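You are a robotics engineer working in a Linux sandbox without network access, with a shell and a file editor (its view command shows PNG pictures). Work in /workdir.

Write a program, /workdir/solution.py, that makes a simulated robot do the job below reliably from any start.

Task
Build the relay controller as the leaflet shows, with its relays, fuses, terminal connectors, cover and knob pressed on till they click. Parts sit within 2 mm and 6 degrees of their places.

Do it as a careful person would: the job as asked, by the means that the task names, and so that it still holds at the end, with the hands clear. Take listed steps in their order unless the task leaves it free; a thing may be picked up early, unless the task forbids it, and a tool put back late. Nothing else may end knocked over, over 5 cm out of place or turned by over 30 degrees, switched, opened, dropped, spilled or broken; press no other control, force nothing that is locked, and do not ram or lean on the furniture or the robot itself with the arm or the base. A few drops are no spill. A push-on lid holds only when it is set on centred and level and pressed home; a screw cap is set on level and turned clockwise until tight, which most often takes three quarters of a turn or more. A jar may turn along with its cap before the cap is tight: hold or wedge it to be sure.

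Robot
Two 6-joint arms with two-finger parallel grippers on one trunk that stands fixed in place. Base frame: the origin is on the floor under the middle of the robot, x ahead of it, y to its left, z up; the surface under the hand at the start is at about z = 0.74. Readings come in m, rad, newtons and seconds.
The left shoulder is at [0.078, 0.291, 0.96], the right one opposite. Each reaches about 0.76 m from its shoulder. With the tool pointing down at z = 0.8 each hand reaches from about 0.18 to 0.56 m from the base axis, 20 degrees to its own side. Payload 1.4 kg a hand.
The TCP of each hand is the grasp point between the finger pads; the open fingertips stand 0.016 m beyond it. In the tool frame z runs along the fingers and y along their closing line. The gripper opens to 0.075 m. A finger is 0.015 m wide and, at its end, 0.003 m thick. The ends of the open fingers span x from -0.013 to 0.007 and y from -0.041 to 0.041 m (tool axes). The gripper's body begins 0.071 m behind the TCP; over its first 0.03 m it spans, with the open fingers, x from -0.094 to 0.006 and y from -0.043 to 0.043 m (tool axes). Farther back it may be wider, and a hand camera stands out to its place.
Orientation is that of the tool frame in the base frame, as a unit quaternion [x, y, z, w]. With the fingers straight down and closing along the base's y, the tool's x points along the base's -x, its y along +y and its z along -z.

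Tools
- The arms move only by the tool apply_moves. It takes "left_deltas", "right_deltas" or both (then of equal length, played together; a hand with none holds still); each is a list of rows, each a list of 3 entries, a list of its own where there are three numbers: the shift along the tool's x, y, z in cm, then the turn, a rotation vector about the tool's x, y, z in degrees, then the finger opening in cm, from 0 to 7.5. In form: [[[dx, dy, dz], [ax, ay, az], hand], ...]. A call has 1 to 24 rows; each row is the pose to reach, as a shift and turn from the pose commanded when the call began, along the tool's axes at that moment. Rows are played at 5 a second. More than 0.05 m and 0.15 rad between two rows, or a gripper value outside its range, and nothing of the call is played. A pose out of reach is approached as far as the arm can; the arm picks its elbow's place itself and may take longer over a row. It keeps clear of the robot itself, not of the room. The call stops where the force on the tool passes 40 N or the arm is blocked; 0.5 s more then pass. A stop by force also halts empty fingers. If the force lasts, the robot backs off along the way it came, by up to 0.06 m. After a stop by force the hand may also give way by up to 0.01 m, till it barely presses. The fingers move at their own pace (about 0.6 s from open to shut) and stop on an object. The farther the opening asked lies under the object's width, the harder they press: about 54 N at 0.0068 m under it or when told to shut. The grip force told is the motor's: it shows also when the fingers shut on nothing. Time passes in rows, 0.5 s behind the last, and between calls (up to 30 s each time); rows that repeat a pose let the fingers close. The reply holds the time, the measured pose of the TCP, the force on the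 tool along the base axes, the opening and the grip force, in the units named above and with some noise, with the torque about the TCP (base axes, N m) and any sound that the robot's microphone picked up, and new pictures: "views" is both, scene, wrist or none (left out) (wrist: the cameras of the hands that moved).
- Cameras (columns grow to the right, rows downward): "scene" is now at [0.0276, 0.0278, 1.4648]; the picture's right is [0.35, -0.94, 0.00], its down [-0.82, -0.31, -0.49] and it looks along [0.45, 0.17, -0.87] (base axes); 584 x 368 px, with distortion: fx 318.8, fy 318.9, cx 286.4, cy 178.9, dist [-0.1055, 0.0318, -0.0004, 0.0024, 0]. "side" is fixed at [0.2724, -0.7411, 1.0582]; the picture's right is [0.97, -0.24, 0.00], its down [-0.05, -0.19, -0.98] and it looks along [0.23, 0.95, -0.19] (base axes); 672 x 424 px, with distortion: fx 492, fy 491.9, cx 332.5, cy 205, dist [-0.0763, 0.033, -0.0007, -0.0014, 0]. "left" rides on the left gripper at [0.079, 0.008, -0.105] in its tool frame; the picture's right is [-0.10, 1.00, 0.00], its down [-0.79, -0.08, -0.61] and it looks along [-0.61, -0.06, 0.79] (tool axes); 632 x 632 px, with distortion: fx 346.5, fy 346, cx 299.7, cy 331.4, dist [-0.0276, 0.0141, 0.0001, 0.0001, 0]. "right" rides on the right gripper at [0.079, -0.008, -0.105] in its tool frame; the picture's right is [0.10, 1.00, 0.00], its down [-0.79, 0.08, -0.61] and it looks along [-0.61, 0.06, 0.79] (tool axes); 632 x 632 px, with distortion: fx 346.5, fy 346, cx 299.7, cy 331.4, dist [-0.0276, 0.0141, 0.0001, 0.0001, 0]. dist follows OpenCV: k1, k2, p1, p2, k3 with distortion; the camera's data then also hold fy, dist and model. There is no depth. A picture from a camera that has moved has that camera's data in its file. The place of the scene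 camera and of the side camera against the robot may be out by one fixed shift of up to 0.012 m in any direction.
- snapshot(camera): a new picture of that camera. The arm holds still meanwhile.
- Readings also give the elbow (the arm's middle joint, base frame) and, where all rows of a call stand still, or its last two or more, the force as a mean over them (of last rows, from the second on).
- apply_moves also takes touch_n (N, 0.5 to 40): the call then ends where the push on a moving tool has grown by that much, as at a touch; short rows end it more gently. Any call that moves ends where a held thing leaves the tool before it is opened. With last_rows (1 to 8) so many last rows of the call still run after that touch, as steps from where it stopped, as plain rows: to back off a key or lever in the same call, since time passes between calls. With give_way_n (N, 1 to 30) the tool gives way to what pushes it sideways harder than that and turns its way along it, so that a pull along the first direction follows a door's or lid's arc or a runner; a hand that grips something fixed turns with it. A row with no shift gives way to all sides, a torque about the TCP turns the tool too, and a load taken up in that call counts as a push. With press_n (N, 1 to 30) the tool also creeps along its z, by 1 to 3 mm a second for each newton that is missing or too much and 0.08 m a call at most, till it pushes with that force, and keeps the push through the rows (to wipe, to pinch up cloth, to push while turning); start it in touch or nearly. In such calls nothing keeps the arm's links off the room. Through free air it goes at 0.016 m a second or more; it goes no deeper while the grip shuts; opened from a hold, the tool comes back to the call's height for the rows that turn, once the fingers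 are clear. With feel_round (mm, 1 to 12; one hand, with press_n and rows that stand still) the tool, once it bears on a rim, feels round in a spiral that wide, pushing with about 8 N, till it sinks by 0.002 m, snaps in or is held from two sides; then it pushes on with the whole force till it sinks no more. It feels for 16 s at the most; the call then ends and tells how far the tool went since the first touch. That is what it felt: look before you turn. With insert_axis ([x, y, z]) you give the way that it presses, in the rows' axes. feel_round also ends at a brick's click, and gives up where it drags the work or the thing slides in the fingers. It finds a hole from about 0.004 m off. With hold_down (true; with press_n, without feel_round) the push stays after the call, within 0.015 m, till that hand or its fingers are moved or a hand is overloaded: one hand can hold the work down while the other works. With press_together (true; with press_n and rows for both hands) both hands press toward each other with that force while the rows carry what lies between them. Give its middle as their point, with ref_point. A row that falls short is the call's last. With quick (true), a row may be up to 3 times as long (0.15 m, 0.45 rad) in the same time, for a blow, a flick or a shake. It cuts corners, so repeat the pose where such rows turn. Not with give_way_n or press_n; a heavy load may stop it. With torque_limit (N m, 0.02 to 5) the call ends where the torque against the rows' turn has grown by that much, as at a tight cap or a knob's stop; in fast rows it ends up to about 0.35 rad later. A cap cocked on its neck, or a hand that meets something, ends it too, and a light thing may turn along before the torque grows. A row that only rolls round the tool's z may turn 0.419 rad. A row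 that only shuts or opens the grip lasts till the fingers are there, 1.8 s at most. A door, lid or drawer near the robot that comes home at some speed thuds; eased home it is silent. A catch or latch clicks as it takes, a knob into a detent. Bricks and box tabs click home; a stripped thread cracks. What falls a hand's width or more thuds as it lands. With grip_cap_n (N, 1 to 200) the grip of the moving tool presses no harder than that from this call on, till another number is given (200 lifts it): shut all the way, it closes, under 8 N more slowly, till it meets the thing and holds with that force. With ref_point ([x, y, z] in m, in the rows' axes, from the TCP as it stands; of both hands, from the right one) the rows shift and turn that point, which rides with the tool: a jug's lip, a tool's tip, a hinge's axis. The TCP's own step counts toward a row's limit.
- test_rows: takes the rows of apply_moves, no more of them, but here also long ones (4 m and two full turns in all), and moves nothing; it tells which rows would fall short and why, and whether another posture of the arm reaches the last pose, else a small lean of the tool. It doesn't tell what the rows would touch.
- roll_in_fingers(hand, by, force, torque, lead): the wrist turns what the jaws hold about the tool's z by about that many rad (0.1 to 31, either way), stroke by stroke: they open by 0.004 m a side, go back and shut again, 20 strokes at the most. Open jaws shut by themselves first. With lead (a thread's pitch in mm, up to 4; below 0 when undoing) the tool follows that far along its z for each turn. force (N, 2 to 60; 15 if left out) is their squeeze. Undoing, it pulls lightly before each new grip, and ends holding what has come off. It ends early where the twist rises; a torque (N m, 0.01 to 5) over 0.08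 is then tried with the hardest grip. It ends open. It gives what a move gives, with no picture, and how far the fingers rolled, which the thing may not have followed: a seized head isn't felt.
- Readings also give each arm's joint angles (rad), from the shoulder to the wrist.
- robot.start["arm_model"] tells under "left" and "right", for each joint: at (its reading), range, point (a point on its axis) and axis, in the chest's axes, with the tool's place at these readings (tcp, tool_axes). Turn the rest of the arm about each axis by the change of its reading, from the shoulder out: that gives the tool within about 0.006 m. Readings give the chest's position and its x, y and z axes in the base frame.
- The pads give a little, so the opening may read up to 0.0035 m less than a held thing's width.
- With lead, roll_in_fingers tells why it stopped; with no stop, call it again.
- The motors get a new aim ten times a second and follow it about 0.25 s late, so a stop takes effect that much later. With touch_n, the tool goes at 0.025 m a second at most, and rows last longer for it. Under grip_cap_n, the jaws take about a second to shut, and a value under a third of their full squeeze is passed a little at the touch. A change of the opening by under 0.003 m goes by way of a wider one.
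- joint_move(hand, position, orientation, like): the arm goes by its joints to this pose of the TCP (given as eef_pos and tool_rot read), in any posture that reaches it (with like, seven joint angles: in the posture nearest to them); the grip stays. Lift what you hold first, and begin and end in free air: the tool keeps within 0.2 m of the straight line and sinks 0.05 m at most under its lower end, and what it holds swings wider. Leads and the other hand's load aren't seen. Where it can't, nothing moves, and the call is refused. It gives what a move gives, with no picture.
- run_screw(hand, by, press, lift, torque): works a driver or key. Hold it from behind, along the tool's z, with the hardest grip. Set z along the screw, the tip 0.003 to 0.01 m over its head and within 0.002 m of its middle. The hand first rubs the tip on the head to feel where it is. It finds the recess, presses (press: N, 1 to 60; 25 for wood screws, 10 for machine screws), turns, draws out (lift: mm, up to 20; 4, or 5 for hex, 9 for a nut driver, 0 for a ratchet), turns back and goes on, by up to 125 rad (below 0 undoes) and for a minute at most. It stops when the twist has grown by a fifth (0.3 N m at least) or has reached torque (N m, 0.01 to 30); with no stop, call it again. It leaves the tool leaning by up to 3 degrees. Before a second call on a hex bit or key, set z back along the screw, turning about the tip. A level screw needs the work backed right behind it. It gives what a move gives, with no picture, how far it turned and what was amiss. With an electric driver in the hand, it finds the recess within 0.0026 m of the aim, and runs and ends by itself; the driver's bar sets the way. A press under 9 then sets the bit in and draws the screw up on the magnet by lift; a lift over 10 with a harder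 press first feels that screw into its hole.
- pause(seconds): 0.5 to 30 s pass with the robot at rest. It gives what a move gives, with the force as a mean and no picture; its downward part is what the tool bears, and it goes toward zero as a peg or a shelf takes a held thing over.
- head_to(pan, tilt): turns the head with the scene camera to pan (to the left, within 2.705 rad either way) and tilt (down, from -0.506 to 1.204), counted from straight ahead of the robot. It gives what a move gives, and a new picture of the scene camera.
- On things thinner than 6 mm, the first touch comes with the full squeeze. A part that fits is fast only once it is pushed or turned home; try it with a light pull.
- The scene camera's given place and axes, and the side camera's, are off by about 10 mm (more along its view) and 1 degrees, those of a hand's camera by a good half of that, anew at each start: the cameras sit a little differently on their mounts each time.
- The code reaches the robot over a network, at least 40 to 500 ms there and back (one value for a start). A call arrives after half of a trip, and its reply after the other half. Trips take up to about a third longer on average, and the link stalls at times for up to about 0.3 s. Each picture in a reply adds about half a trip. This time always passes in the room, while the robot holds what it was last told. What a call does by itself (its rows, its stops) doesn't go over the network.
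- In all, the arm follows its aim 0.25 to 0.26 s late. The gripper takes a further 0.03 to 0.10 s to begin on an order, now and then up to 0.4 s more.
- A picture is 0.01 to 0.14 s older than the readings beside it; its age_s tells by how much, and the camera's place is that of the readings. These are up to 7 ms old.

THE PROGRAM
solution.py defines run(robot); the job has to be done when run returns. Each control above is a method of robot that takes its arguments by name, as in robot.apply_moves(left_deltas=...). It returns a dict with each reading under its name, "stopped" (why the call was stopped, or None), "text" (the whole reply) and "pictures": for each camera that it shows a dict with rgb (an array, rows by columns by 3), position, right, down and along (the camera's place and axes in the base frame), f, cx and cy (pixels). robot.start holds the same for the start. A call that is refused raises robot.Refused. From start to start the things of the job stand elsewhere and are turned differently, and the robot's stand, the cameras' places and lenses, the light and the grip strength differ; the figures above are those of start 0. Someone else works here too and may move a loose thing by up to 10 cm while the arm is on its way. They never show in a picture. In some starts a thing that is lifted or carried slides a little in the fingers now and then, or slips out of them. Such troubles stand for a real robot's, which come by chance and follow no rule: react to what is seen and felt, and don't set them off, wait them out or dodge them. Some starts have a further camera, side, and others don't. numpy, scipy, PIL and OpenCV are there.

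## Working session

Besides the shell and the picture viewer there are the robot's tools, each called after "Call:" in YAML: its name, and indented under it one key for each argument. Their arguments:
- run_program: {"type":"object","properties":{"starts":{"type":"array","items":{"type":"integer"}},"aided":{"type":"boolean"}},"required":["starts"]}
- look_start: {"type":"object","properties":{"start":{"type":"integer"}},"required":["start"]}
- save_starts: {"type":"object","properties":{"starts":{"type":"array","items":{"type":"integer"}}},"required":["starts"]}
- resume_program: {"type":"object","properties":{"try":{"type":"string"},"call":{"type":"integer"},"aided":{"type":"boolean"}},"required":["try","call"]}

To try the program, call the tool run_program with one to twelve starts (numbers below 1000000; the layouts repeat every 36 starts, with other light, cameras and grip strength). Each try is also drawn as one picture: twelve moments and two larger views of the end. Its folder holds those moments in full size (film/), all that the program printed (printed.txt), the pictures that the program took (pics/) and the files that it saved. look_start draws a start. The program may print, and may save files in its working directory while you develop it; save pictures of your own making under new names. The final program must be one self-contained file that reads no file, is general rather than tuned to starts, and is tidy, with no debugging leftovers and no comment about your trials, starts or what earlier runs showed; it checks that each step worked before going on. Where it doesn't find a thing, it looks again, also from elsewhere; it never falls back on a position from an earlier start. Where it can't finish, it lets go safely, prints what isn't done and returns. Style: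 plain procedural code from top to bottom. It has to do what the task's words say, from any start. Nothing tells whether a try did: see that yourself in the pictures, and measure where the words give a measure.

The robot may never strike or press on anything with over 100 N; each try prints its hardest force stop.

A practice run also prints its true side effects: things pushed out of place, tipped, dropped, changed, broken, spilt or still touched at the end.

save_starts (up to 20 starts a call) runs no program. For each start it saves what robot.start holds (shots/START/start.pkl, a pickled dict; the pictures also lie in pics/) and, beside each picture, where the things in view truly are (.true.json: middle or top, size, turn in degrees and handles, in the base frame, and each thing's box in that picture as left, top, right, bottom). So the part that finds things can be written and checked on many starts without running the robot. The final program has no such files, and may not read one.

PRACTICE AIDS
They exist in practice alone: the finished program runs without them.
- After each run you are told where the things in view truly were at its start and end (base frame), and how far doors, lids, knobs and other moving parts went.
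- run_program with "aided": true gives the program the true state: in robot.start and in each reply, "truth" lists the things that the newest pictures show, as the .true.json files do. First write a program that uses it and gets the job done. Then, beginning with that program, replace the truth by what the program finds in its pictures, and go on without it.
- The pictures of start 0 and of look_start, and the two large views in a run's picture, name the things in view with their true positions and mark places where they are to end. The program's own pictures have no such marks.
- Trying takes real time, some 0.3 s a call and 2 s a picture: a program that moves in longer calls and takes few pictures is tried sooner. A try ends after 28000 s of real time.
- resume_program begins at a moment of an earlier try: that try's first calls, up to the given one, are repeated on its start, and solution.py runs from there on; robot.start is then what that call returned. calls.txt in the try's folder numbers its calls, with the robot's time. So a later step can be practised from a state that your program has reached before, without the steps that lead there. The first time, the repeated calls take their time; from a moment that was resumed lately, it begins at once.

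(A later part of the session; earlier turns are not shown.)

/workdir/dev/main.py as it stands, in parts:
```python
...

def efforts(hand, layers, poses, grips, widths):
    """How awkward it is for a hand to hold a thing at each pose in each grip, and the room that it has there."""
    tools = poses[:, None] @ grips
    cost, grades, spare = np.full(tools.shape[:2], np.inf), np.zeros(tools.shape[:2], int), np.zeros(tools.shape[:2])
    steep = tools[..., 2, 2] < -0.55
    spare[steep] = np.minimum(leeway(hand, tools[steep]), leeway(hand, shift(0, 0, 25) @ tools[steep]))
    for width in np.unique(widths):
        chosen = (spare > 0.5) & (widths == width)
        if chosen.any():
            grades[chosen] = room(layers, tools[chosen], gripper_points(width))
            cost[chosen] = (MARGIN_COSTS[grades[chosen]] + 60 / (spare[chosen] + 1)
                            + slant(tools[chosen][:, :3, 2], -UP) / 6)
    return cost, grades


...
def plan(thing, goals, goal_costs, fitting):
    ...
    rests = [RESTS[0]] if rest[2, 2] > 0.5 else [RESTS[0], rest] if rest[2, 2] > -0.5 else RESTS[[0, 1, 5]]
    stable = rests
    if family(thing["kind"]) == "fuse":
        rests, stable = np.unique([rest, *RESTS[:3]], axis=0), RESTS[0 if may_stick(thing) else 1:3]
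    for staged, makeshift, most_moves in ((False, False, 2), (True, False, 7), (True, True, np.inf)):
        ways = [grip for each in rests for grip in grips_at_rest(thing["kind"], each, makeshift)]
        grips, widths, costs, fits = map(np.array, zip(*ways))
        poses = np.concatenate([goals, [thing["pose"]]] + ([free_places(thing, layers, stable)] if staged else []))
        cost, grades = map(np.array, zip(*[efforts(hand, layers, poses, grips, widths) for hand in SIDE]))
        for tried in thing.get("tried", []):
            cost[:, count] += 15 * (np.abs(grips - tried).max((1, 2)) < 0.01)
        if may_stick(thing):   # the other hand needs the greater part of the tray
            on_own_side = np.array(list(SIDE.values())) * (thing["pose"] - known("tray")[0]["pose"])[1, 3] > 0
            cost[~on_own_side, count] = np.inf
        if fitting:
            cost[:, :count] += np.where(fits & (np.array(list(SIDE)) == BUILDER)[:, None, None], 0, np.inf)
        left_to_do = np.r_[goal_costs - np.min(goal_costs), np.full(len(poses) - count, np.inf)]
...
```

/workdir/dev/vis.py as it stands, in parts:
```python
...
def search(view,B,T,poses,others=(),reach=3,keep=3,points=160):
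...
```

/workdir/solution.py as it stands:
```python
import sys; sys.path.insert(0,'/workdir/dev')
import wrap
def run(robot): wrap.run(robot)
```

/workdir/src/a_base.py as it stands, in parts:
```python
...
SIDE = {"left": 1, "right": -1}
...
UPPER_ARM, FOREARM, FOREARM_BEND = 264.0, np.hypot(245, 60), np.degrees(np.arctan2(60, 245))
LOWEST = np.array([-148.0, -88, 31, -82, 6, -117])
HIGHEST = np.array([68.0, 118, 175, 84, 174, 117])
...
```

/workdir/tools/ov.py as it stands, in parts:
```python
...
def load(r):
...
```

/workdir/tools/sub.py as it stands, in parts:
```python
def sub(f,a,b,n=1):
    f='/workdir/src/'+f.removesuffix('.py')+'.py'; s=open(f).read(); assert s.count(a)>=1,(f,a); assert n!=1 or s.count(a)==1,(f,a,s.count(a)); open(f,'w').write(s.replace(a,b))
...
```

```bash
cd /workdir; export OMP_NUM_THREADS=1; cat src/d_motion.py | sed -n 1,165p; python - <<'E'
import sys; sys.path[:0]=['/workdir/tools']
import ov,numpy as np
v,_=ov.load('049_start296')
for n in sorted(v):
    if 630<n<660 and v[n][0]['hand']: print(n,v[n][0]['stated'].round(1))
E
sed -n '/^ 645/,/^ 690/p' runs/049_start296/log.txt | grep -v " fit view\|notice" | cut -c1-150 | head -24;  awk '$1>=646 && $1<=660' runs/049_start296/moves.txt | cut -c1-100
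```

```text
# ---------------------------------------------------------------- moving

def reading(hand):
    reply = link["reply"]
    return frame(Rotation.from_quat(reply[hand + "_tool_rot"]).as_matrix(), np.array(reply[hand + "_eef_pos"]) * 1000)


def corrected(hand, read):
    return forward(hand, inverse(hand, read) + arms[hand]["offset"])


def tool(hand):
    """Where the tool truly is, as far as the calibration tells."""
    return corrected(hand, reading(hand))


def opening(hand):
    return link["reply"][hand + "_finger_gap"] * 1000


def support(hand):
    """The upward force on a hand."""
    return link["reply"][hand + "_force"][2]


def strain(hand, pose, push, point):
    """How far the soft joints must be told to go beyond a pose to push with a force at a point of the tool."""
    places = carry(forward(hand, inverse(hand, pose) + np.vstack([np.zeros(6), np.eye(6) / 100])), [point])[:, 0]
    return (places[1:] - places[0]) @ push * np.degrees(1) ** 2 / 10 / STIFFNESS


def listen(reply):
    link["clicks"] += any(word in str(reply.get("heard")) for word in ("snap", "click"))
    return reply


def in_short_steps(hand, angles):
    """Joint angles from those last asked, with more between any two that are too far apart for one row."""
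    angles = np.vstack([arms[hand]["asked"], angles])
    poses = forward(hand, angles)
    counts = [int(max(norm(step[:3]) / 45, norm(step[3:]) / 7.9)) + 1
              for step in map(untwist, inv(poses[:-1]) @ poses[1:])]
    return np.concatenate([np.linspace(a, b, count + 1)[1:] for a, b, count in zip(angles, angles[1:], counts)])


def drive(hand, angles, gap=None):
    """Takes the joints through these angles from those last asked; true if all rows ran."""
    arm, angles = arms[hand], in_short_steps(hand, angles)
    arm["gap"] = arm["gap"] if gap is None else float(np.clip(gap, 0, 75))
    for first in range(0, len(angles), 24):
        batch = angles[first:first + 24]
        steps = map(untwist, inv(forward(hand, arm["asked"] - arm["offset"])) @ forward(hand, batch - arm["offset"]))
        rows = [[(step[:3] / 10).tolist(), step[3:].tolist(), arm["gap"] / 10] for step in steps]
        link["reply"] = listen(link["robot"].apply_moves(**{hand + "_deltas": rows}))
        arm["asked"] = batch[-1]
        if link["reply"]["stopped"] or any("out of reach" in key for key in link["reply"]):
            arm["asked"] = inverse(hand, tool(hand))
            return False
    return True


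def play(hand, path, gap=None):
    """Plays tool poses through free air, taking up what the joints have fallen short so far."""
    arms[hand]["asked"] = inverse(hand, tool(hand))
    return drive(hand, inverse(hand, np.array(path)), gap)


def straight(start, end, step=40.0):
    """Poses along a straight line, without its start."""
    way = untwist(inv(start) @ end)
    count = int(max(norm(way[:3]) / step, norm(way[3:]) / 7.5)) + 1
    return [start @ twist(way * (k + 1) / count) for k in range(count)]


def sweep(hand, start, end):
    """Poses along an even motion of the joints that never dips, without its start."""
    first, last = inverse(hand, start), inverse(hand, end)
    for count in range(1, 200):
        share = np.linspace(0, 1, count + 1)
        path = forward(hand, first + share[:, None] * (last - first))
        path[:, 2, 3] = np.maximum(path[:, 2, 3], start[2, 3] + share * (end[2, 3] - start[2, 3]))
        steps = inv(path[:-1]) @ path[1:]
        if norm(steps[:, :3, 3], axis=1).max() < 44 and np.trace(steps, axis1=1, axis2=2).min() > 2 + 2 * np.cos(0.135):
            return list(path[1:])


def move(hand, goal):
    return play(hand, straight(tool(hand), goal) + [goal])


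def settle(hand, goal, tolerance):
    """Moves to a pose, and again for what the soft joints fell short."""
    for _ in range(5):
        miss = untwist(inv(tool(hand)) @ goal)
        if norm(miss[:3]) < tolerance and norm(miss[3:]) < max(0.7, tolerance / 2):
            break
        move(hand, goal)


def glide(hand, goal, heights):
    """Comes down on a pose by stages, each joint from one side, so that friction and play do not spoil the aim."""
    reach = norm((goal[:3, 3] - shoulder(hand))[:2])
    slope = 0.03 * np.array([1, 0, 0, 0, reach / 190, 1.6])   # degrees per mm of height
    for height in [h for h in heights if h <= 25 or leeway(hand, shift(0, 0, h) @ goal) > 0]:
        here = inverse(hand, tool(hand))
        there = inverse(hand, shift(0, 0, height) @ goal) + min(height, 30) * slope
        count = int(min(norm(forward(hand, there)[:3, 3] - tool(hand)[:3, 3]) / 2, 7)) + 2
        if not play(hand, forward(hand, np.r_[np.linspace(here, there, count + 1)[1:], [there]])) or support(hand) > 9:
            return False
    return True


def bear(hand, pose, push, point, rows=5):
    """Goes evenly to a pose at which a point of the tool pushes with a force."""
    aim = inverse(hand, pose) + strain(hand, pose, push, point)
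    return drive(hand, np.r_[np.linspace(arms[hand]["asked"], aim, rows + 1)[1:], [aim] * 2])


def land(hand, step):
    """Lowers the tool from free air by six steps at most; true if it has come to bear on something."""
    start, free = tool(hand), min(support(hand), 3)
    arms[hand]["asked"] = inverse(hand, start)
    for depth in step * np.arange(1, 7):
        if not bear(hand, shift(0, 0, -depth) @ start, 0 * UP, 0 * UP, 2) or support(hand) > free + 1.6:
            return True
    return False


def unloaded(hand, attitude, point):
    """The pose, turned like another, at which a point of the tool stays where it is but does not push."""
    here = carry(tool(hand), [point])[0] + 0.1 * support(hand) * UP
    return shift(*(here - carry(attitude, [point])[0])) @ attitude


def relax(hand, point):
    """Takes the push off a hand that has pressed."""
    bear(hand, unloaded(hand, tool(hand), point), -0.5 * UP, point)


def set_fingers(hand, gap):
    play(hand, [tool(hand)] * 4, gap)


def look(hand):
    """A picture from a hand's camera once it has come to rest, with the fingers as they stand in it."""
    arm = arms[hand]
    for _ in range(4):
        picture = listen(link["robot"].snapshot(camera=hand))["pictures"][hand]
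        read = camera_pose(picture) @ inv(arm["stated eye"])
        if norm((read - reading(hand))[:3, 3]) < 2.5:
            break
        link["reply"] = listen(link["robot"].pause(seconds=1))
    view = view_of(picture, corrected(hand, read) @ arm["eye"])
    view.update(hand=hand, stated=inverse(hand, read), tool=corrected(hand, read))
    view["screens"] = [(shape_of(finger_solids(opening(hand)) + [PALM]), view["tool"])]
    return view


def overview(pan, tilt):
    """A picture from the head's camera."""
    link["reply"] = link["robot"].head_to(pan=pan, tilt=tilt)
    picture = link["reply"]["pictures"]["scene"]
    return dict(view_of(picture, camera_pose(picture) @ link["head"]), hand=None,
                stated=camera_pose(picture), screens=[])
631 [-21.8  28.8  85.5  35.4  90.4  -2.8]
636 [-19.7  71.1  30.9  57.4 104.9  35.1]
640 [-20.7  63.9  37.6  56.5 102.7  33.8]
645 [-12.2  39.4  67.9  49.6 109.5  44. ]
650 [-16.9  55.9  62.5  30.3 113.3  35. ]
657 [-45.   22.2 119.6  23.7  60.4 -76.8]
 645 1248.1     = True  
 645 1248.1   = <cover (572.2,516.1,740.0 y60.4)>  
 645 1248.1   plan <cover (572.2,516.1,740.0 y60.4)> -> [left w54 grip[  0. -32.   0.]@[-4.2  0.  39.6] ->(331.0,514.0,740.0 y-30.0) cost 0 goal None 
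 645 1248.1   take <cover (572.2,516.1,740.0 y60.4)>
 650 1256.7       refit view650 cover share 0.81 (572.2,516.8,739.3 y60.4 t0.4) [ 0.6  0.3 -0.7  0.1 -0.4 -0. ]
 654 1264.9   = True  
 654 1264.9   set_down left (331.0,514.0,740.0 y-30.0) 10
 657 1273.1       refit view657 cover share 0.90 (331.9,514.2,769.1 y-29.3 t1.1) [ 0.1 -0.   1.9  0.1  0.2  0.4]
 663 1284.3     let_go  -> <cover (331.1,513.5,740.6 y-29.9 t0.6)>  
 663 1284.3   = True  
 663 1284.3   locate cover
 663 1284.3     inspect <cover (331.0,514.0,740.0 y-30.0)> 0
 666 1289.1     = True  
 666 1289.1   = <cover (334.9,512.1,740.0 y-29.9)>  
 666 1289.1   plan <cover (334.9,512.1,740.0 y-29.9)> -> [left w54 grip[0. 0. 0.]@[-0.7  0.  39.5] ->(462.3,264.9,756.0 y-95.2) cost 0 goal 0 margins 
 666 1289.1   take <cover (334.9,512.1,740.0 y-29.9)>
 670 1298.2       refit view670 cover share 0.83 (332.6,512.2,740.0 y-29.9 t0.3) [-2.  -1.  -0.   0.1  0.3  0. ]
 674 1306.5   = True  
 674 1306.5   insert left
 674 1306.5     approach 
 677 1311.9         refit view677 cover share 0.85 (377.3,273.5,836.1 y-95.0 t0.6) [-1.   0.3 -0.2  0.7  0.   0.3]
 677 1311.9         refit view677 unit share 0.78 (461.0,263.6,739.9 y-95.3 t0.3) [ 1.4 -1.1 -0.1 -0.3  0.  -0.1]
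 680 1317.2         refit view680 unit share 0.87 (461.2,263.8,739.1 y-95.2 t0.5) [-0.2  0.2 -0.8  0.   0.3  0.1]
 680 1317.2     = True  
646 1250.8 left rows 7 F[-1.2 -0.1 -0.5] gap 72.2 pos [565.8 492.8 851. ] 
647 1251.9 left rows 2 F[-5.1 -1.9 -1.4] gap 72.2 pos [593.2 508.8 844.6] 
648 1254.0 left rows 7 F[-2.  -0.6 -0.2] gap 72.2 pos [593.5 509.9 843.4] 
649 1256.7 left rows 10 F[-1.6  0.2  0.5] gap 72.2 pos [596.6 507.3 822.8] 
651 1259.7 left rows 10 F[-1.2  0.2  0.4] gap 72.2 pos [595.3 506.8 806.4] 
652 1261.6 left rows 6 F[-1.9 -1.   1.2] gap 72.2 pos [596.1 508.4 800.2] 
653 1263.3 left rows 5 F[-2.1 -0.4  0.6] gap 72.2 pos [595.5 510.5 793. ] 
654 1264.9 left rows 4 F[-0.7  0.2  0.5] gap 53.5 pos [595.  510.8 791.4] 
655 1270.4 left rows 24 F[ 0.7  1.1 -0.1] gap 53.5 pos [350.  527.6 880.6] 
656 1273.1 left rows 10 F[-0.2  0.1  0.2] gap 53.5 pos [351.9 529.7 814.4] 
658 1276.1 left rows 10 F[-0.9 -0.8 -0.2] gap 53.5 pos [350.6 528.5 793.2] 
659 1278.0 left rows 6 F[-0.5 -0.2  0. ] gap 53.5 pos [350.6 528.2 786.3] 
660 1279.5 left rows 4 F[ 0.2 -1.8  0.7] gap 53.5 pos [351.9 529.3 785.1] 
```

```bash
cd /workdir; export OMP_NUM_THREADS=1; cp dev/main.py fallback_049.py; cp -r src src_049; sed -i 's/LOWEST = np.array(\[-148.0, -88, 31,/LOWEST = np.array([-148.0, -88, 35,/' src/a_base.py; grep -n "LOWEST" src/*.py | cut -c1-140; ./build.sh; (timeout 280 python tools/plantest.py $(seq 0 17) > /tmp/pt2a.txt 2>&1 &  timeout 280 python tools/plantest.py $(seq 18 35) > /tmp/pt2b.txt 2>&1; wait); diff <(cat /tmp/pt1a.txt /tmp/pt1b.txt | sed 's/ [0-9]*s / /;s/site [0-9]* [0-9inf]*//') <(cat /tmp/pt2a.txt /tmp/pt2b.txt| sed 's/ [0-9]*s / /;s/site [0-9]* [0-9inf]*//') | grep '^[<>]' | cut -c1-150; python - <<'E'
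import sys,glob,pickle; sys.path[:0]=['/workdir/tools']
import numpy as np
out=[]
for d in sorted(glob.glob('/workdir/runs/04[2589]_*/fits.pkl')):
    f=open(d,'rb')
    while 1:
        try:r=pickle.load(f)
        except Exception:break
        if r[0]=='view' and r[2]['hand'] and r[2]['stated'][2]<38: out.append((round(r[2]['stated'][2],1),d.split('/')[3][4:],r[1]))
print(len(out),sorted(out)[:30])
E
```

```text
src/a_base.py:92:LOWEST = np.array([-148.0, -88, 35, -82, 6, -117])
src/a_base.py:140:    limits = [(elbow - LOWEST[2]) / 2, 71 + 0.2 * elbow - q[..., 3], 148 + q[..., 1] - elbow, from_trunk / 2]
src/a_base.py:141:    return np.min([np.minimum(q - LOWEST, HIGHEST - q).min(-1), *limits], axis=0)
< 4 23  gre:r55!l0
> 4 21  FAIL green connector at [708. -29.] z1 yaw-45 lee5 ''
< 23 24 
> 23 24  cov:l14Ll0
< 25 21 
> 25 22 
< 32 23  cov:l18Ll0
> 32 24  cov:l18Ll0
23 [(np.float64(28.6), 'start52', 813), (np.float64(30.9), 'start296', 636), (np.float64(32.3), 'start261', 663), (np.float64(32.8), 'start260', 676), (np.float64(33.0), 'start277', 488), (np.float64(33.4), 'start260', 672), (np.float64(34.0), 'start284', 579), (np.float64(34.7), 'start54', 820), (np.float64(34.9), 'start258', 556), (np.float64(35.0), 'start259', 354), (np.float64(35.4), 'start263', 503), (np.float64(35.5), 'start284', 592), (np.float64(36.1), 'start298', 550), (np.float64(36.8), 'start294', 572), (np.float64(37.0), 'start52', 796), (np.float64(37.1), 'start270', 1014), (np.float64(37.2), 'start277', 472), (np.float64(37.5), 'start52', 293), (np.float64(37.6), 'start289', 749), (np.float64(37.6), 'start294', 115), (np.float64(37.6), 'start296', 640), (np.float64(37.9), 'start253', 406), (np.float64(37.9), 'start263', 486)]
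```

```bash
cd /workdir; export OMP_NUM_THREADS=1; sed -i 's/LOWEST = np.array(\[-148.0, -88, 35,/LOWEST = np.array([-148.0, -88, 31,/' src/a_base.py; python - <<'E'
import sys; sys.path[:0]=['/workdir/tools']
from sub import *
sub('h_plan','def efforts(hand, layers, poses, grips, widths):','def efforts(hand, layers, poses, grips, widths, makeshift=True):')
sub('h_plan','chosen = (spare > 0.5) & (widths == width)','chosen = (spare > (0.5 if makeshift else 2.5)) & (widths == width)')
sub('h_plan','efforts(hand, layers, poses, grips, widths) for hand in SIDE]))','efforts(hand, layers, poses, grips, widths, makeshift) for hand in SIDE]))')
E
python tools/wrapfmt.py src/*.py; ./build.sh; (timeout 280 python tools/plantest.py $(seq 0 17) > /tmp/pt2a.txt 2>&1 &  timeout 280 python tools/plantest.py $(seq 18 35) > /tmp/pt2b.txt 2>&1; wait); diff <(cat /tmp/pt1a.txt /tmp/pt1b.txt | sed 's/ [0-9]*s / /;s/site [0-9]* [0-9inf]*//') <(cat /tmp/pt2a.txt /tmp/pt2b.txt| sed 's/ [0-9]*s / /;s/site [0-9]* [0-9inf]*//') | grep '^[<>]' | cut -c1-150; for r in runs/049_start*; do echo "$(basename $r) lost $(grep -c ' lost ' $r/log.txt) takefail $(grep -A6 '  take <' $r/log.txt | grep -c '= False') push_home $(grep -c push_home $r/log.txt) noplan $(grep -c 'plan.*-> None' $r/log.txt) retrieve $(grep -c ' retrieve ' $r/log.txt) reach $(grep -c 'out of reach' $r/log.txt) maxF $(python -c "
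import re,numpy as np
print(round(max(np.linalg.norm(np.array(re.search(r'F\[(.*?)\]',l)[1].split(),float)) for l in open('$r/moves.txt'))))")"; done
```

```text
< 2 22 
> 2 23 
< 10 21  CLEAR
> 10 22  CLEAR
< 14 23 
> 14 24 
< 23 24 
> 23 24  cov:l14Ll0
< 25 21 
> 25 22 
< 32 23  cov:l18Ll0
> 32 24  cov:l18Ll0
049_start287 lost 0 takefail 1 push_home 2 noplan 0 retrieve 0 reach 0 maxF 24
049_start288 lost 0 takefail 1 push_home 1 noplan 0 retrieve 0 reach 0 maxF 23
049_start289 lost 2 takefail 3 push_home 2 noplan 0 retrieve 0 reach 0 maxF 23
049_start290 lost 0 takefail 0 push_home 2 noplan 0 retrieve 0 reach 0 maxF 23
049_start291 lost 1 takefail 0 push_home 3 noplan 0 retrieve 0 reach 0 maxF 28
049_start292 lost 0 takefail 1 push_home 0 noplan 0 retrieve 0 reach 0 maxF 18
049_start293 lost 0 takefail 1 push_home 0 noplan 0 retrieve 0 reach 0 maxF 18
049_start294 lost 0 takefail 1 push_home 2 noplan 0 retrieve 0 reach 0 maxF 23
049_start295 lost 0 takefail 0 push_home 1 noplan 0 retrieve 0 reach 0 maxF 23
049_start296 lost 1 takefail 1 push_home 1 noplan 0 retrieve 0 reach 0 maxF 22
049_start297 lost 0 takefail 0 push_home 2 noplan 0 retrieve 0 reach 0 maxF 24
049_start298 lost 0 takefail 0 push_home 2 noplan 0 retrieve 0 reach 0 maxF 24
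```

```bash
cd /workdir; python - <<'E'
import ast,re,collections
s=open('dev/main.py').read();t=ast.parse(s)
top=set()
for n in t.body:
    if isinstance(n,ast.FunctionDef): top.add(n.name)
    elif isinstance(n,ast.Assign): top|={x.id for tg in n.targets for x in ast.walk(tg) if isinstance(x,ast.Name)}
    elif isinstance(n,(ast.Import,ast.ImportFrom)): top|={a.asname or a.name for a in n.names}
loads=collections.Counter(x.id for x in ast.walk(t) if isinstance(x,ast.Name) and isinstance(x.ctx,ast.Load))
print('unused top:',[k for k in top if not loads[k]])
for f in [n for n in ast.walk(t) if isinstance(n,ast.FunctionDef)]:
    st={x.id for x in ast.walk(f) if isinstance(x,ast.Name) and isinstance(x.ctx,ast.Store)}|{a.arg for a in f.args.args}
    ld={x.id for x in ast.walk(f) if isinstance(x,ast.Name) and isinstance(x.ctx,ast.Load)}
    if st-ld-{'_'}: print('unused in',f.name,st-ld-{'_'})
print('lines',s.count('\n'),'max',max(map(len,s.split('\n'))))
E
grep -n "open(\|truth\|pickle\|import \|print(" dev/main.py | cut -c1-140; grep -n "  # \|^# [^-]" dev/main.py | cut -c1-170; cat src/i_unit.py; sed -n '166,200p' src/d_motion.py; cat src/e_calib.py
```

```text
unused top: ['run']
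lines 2110 max 120
5:from functools import cache
7:import cv2
8:import numpy as np
9:from numpy.linalg import inv, norm
10:from scipy.linalg import eigh
11:from scipy.optimize import least_squares
12:from scipy.spatial import ConvexHull
13:from scipy.spatial.transform import Rotation
987:def footprint(shape, rest, border):
1081:        placed, foot = (shift(*spots.T, 0)[:, None] @ turned).reshape(-1, 4, 4), footprint(shape, rest, 6)
2104:            print("fitted:", to_do.pop(0)[0])
2106:        print(f"stopped because {trouble}; not fitted:", ", ".join(kind for kind, _ in to_do))
2110:        print("the hands are not withdrawn because", trouble)
19:link = {}     # the robot and its latest reply
20:arms = {}     # for each hand: its calibration, its finger opening and what it holds
21:things = []   # what is known to be on the table
94:STIFFNESS = np.array([80.0, 80, 80, 10, 10, 10])   # N m per rad
144:# A shape is a union of convex solids, each given by its corners and its colour.
251:# Sections through a finger: its z, the x of its front and back, its thickness, the relief of its back.
663:    slope = 0.03 * np.array([1, 0, 0, 0, reach / 190, 1.6])   # degrees per mm of height
834:NEUTRAL = 5   # from this index on, the paints have no hue
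884:    flag = (paint == RED).all(1) & (owner == 0)   # only its flag tells a standing relay from one on its head
921:    if results[0]["share"] < 0.5:   # it may lean on something
1002:BUILDER = "left"   # the hand that fits the parts; the other one only brings them within its reach
1008:WORK_ZONE = np.array([(-100, -68), (175, 68)])   # corners around the housing, with room for the tilted hand
1112:        if may_stick(thing):   # the other hand needs the greater part of the tray
1414:FINGERTIP = np.array([1.3, 0, 16])   # in the tool's frame
1847:# For each part: how far over its seat it may first touch, under what height it is pressed, under what height
1848:# it stands safely in its guides, and the forces with which it is pressed.
1851:LEVEL_LANDING = ("relay", "fuse", "connector")   # these come to rest at a known height when they miss
1852:# Where a part is slid to find its seat: mm across the line between the fingers, and along it.
1883:        part["misjudged"] = touch - lift   # a camera tells distance less surely than direction
1943:    return unmoved > 5   # only its guides hold a part so fast


# ---------------------------------------------------------------- the controller as the leaflet shows it

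def seat_at(x, y, z, *yaws):
    """The poses that a part may take in the housing, from its place on the board."""
    return shift(x, y, PCB_TOP + z) @ turn(Z, np.array(yaws or [0]))


PCB_TOP = 10.6
STEPS = [
    [("board", seat_at(0, 0, 0))],
    [("relay", seat_at(x, 0, 1)) for x in (-66, -45, -24, -3)],
    [("yellow fuse", seat_at(20, 0, 1, 0, 180)), ("red fuse", seat_at(37, 0, 1, 0, 180))],
    [("green connector", seat_at(x, -41, 0.7)) for x in (-46, 0, 46)],
    [("grey connector", seat_at(30, 41, 0.7, 180)), ("orange connector", seat_at(-46, 41, 0.7, 180))],
    [("cover", seat_at(0, 0, 5.4))],
    [("knob", seat_at(63, 0, 43, 0, 15))],
]


def joined(shape, part, pose):
    """A shape with a part's shape added to it."""
    added = [(carry(pose, corners), colour, edged) for corners, colour, edged in part["solids"]]
    return shape_of(shape["solids"] + added, 2.2)


def find_fingers(hand):
    """Calibrates the place of a hand's camera by its open fingers."""
    view = look(hand)
    shape, pose = shape_of(finger_solids(opening(hand))), view["tool"]
    trials = pose @ shift(*lattice(spread(18, 1.5), spread(14, 1.5), spread(22, 4)).T)
    firmness = np.diag(1 / np.array([6, 6, 8, 0.5, 0.5, 0.5]) ** 2)
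    best = max((fit(view, shape, trial, firmness, expected=pose) for trial in by_edges(view, shape, pose, trials)),
               key=lambda result: result["share"])
    if best["share"] > 0.55:
        arms[hand]["eye"] = arms[hand]["finger eye"] = inv(best["pose"]) @ view["pose"]
        arms[hand]["finger weight"] = best["weight"]


def begin(robot):
    link.update(robot=robot, reply=robot.start, head=np.eye(4), clicks=0, fallen=[])
    things.clear()
    for hand in SIDE:
        eye = inv(reading(hand)) @ camera_pose(robot.start["pictures"][hand])
        arms[hand] = {"offset": np.zeros(6), "stated eye": eye, "eye": eye, "finger eye": eye,
                      "finger weight": np.zeros((6, 6)), "gap": 75.0, "load": None, "parked": False}



# ---------------------------------------------------------------- finding large things

def lying_flat(kind, x, y, yaw):
    return shift(x, y, TABLE_Z - SHAPES[kind]["low"][2]) @ turn(Z, yaw)


def levelled(kind, pose):
    return lying_flat(kind, *pose[:2, 3], heading(pose[:2, 0]))


def best_fit(view, shape, trials, loose, apart=10, keep=3):
    """A large thing's best fit from among trial poses."""
    firmness, results = slack(trials[0], UP, 30, 15, *((15, 3) if loose else (4, 1))), []
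    blurs, reaches = ((7, 3.5), (6, 4, 2.5, 2)) if view["hand"] else ((3, 1.5), (3, 2, 2))
    for trial in by_colours(view, shape, trials, apart, keep):
        rough = blend(view, shape, trial, firmness, view["screens"], blurs)
        results.append(fit(view, shape, rough, firmness, view["screens"], reaches))
        if results[-1]["share"] > 0.7:
            break
    return max(results, key=lambda result: result["share"])


def sight(view, thing, reach, loose=False):
    """Finds a large thing within reach of where it was."""
    x, y, yaw = lattice(spread(reach, 7), spread(reach, 7), spread(min(reach / 3, 42), 7)).T
    return best_fit(view, thing["shape"], thing["pose"] @ shift(x, y, 0) @ turn(Z, yaw), loose)


def yellow_end(view, pose):
    """Above zero where the housing's yellow mark shows as a pose has it, below zero where it shows at the other end."""
    marks = carry(pose @ turn(Z, np.array([0, 180])), lattice([-87, -85], np.arange(-48, -33, 2), [16]))
    pixels = project(view, marks)
    yellow = (sample(view["tint"], pixels)[..., 1] > 0.45).mean(1) - 0.4
    return (yellow * within(view, pixels).all(1)) @ (1, -1)


# ---------------------------------------------------------------- calibrating the arms and cameras

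def solve_calibration(sightings):
    """Joint offsets, camera mounts and landmark places that agree best with all sightings."""
    marks = list({id(s["thing"]): s["thing"] for s in sightings}.values())
    which = [[mark is s["thing"] for mark in marks].index(True) for s in sightings]
    noise = np.diag(np.array([1, 1, 1, 0.25, 0.25, 0.25]) ** 2)
    scales = [np.linalg.cholesky(inv(inv(s["weight"] + 1e-4 * np.eye(6)) + noise * (1 if s["hand"] else 16))).T
              for s in sightings]
    fingers = {hand: np.linalg.cholesky(arms[hand]["finger weight"] + 1e-6 * np.eye(6)).T for hand in SIDE}

    def unpack(v):
        offsets = {hand: v[12 * i:12 * i + 6] for i, hand in enumerate(SIDE)}
        eyes = {hand: arms[hand]["stated eye"] @ twist(v[12 * i + 6:12 * i + 12]) for i, hand in enumerate(SIDE)}
        places = [lying_flat(mark["kind"], *place) for mark, place in zip(marks, v[30:].reshape(-1, 3))]
        return offsets, eyes, twist(v[24:30]), places

    def misfits(v):
        offsets, eyes, head, places = unpack(v)
        errors = []
        for s, index, scale in zip(sightings, which, scales):
            camera = (forward(s["hand"], s["stated"] + offsets[s["hand"]]) @ eyes[s["hand"]] if s["hand"]
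                      else s["stated"] @ head)
            error = scale @ untwist(inv(camera @ s["seen"]) @ places[index])
            errors.append(error / (1 + error @ error / 12) ** 0.4)
        for i, hand in enumerate(SIDE):
            errors += [offsets[hand] / (1, 1.5, 1.5, 2, 2, 3), v[12 * i + 6:12 * i + 12] / (6, 6, 8, 0.4, 0.4, 0.4),
                       fingers[hand] @ untwist(arms[hand]["finger eye"] @ inv(eyes[hand]))]
        return np.concatenate(errors + [v[24:30] / (10, 10, 15, 1, 1, 1)])

    first = [np.r_[arms[hand]["offset"], untwist(inv(arms[hand]["stated eye"]) @ arms[hand]["eye"])] for hand in SIDE]
    first += [untwist(link["head"])] + [np.r_[mark["pose"][:2, 3], heading(mark["pose"][:2, 0])] for mark in marks]
    result = least_squares(misfits, np.concatenate(first), max_nfev=12, x_scale="jac")
    offsets, eyes, link["head"], places = unpack(result.x)
    for hand in SIDE:
        arms[hand].update(offset=offsets[hand], eye=eyes[hand])
    for mark, place in zip(marks, places):
        mark["pose"] = place


def sighting(view, thing, result):
    return dict(hand=view["hand"], stated=view["stated"], seen=inv(view["pose"]) @ result["pose"],
                weight=result["weight"], thing=thing)
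```

```bash
cd /workdir; cp dev/main.py solution.py; cp dev/main.py final_050.py; python -c "import solution; print(solution.run)"; md5sum solution.py
```

```text
<function run at 0x7fbbea503600>
7636915d3237da8597bc404a24fbfe34  solution.py
```

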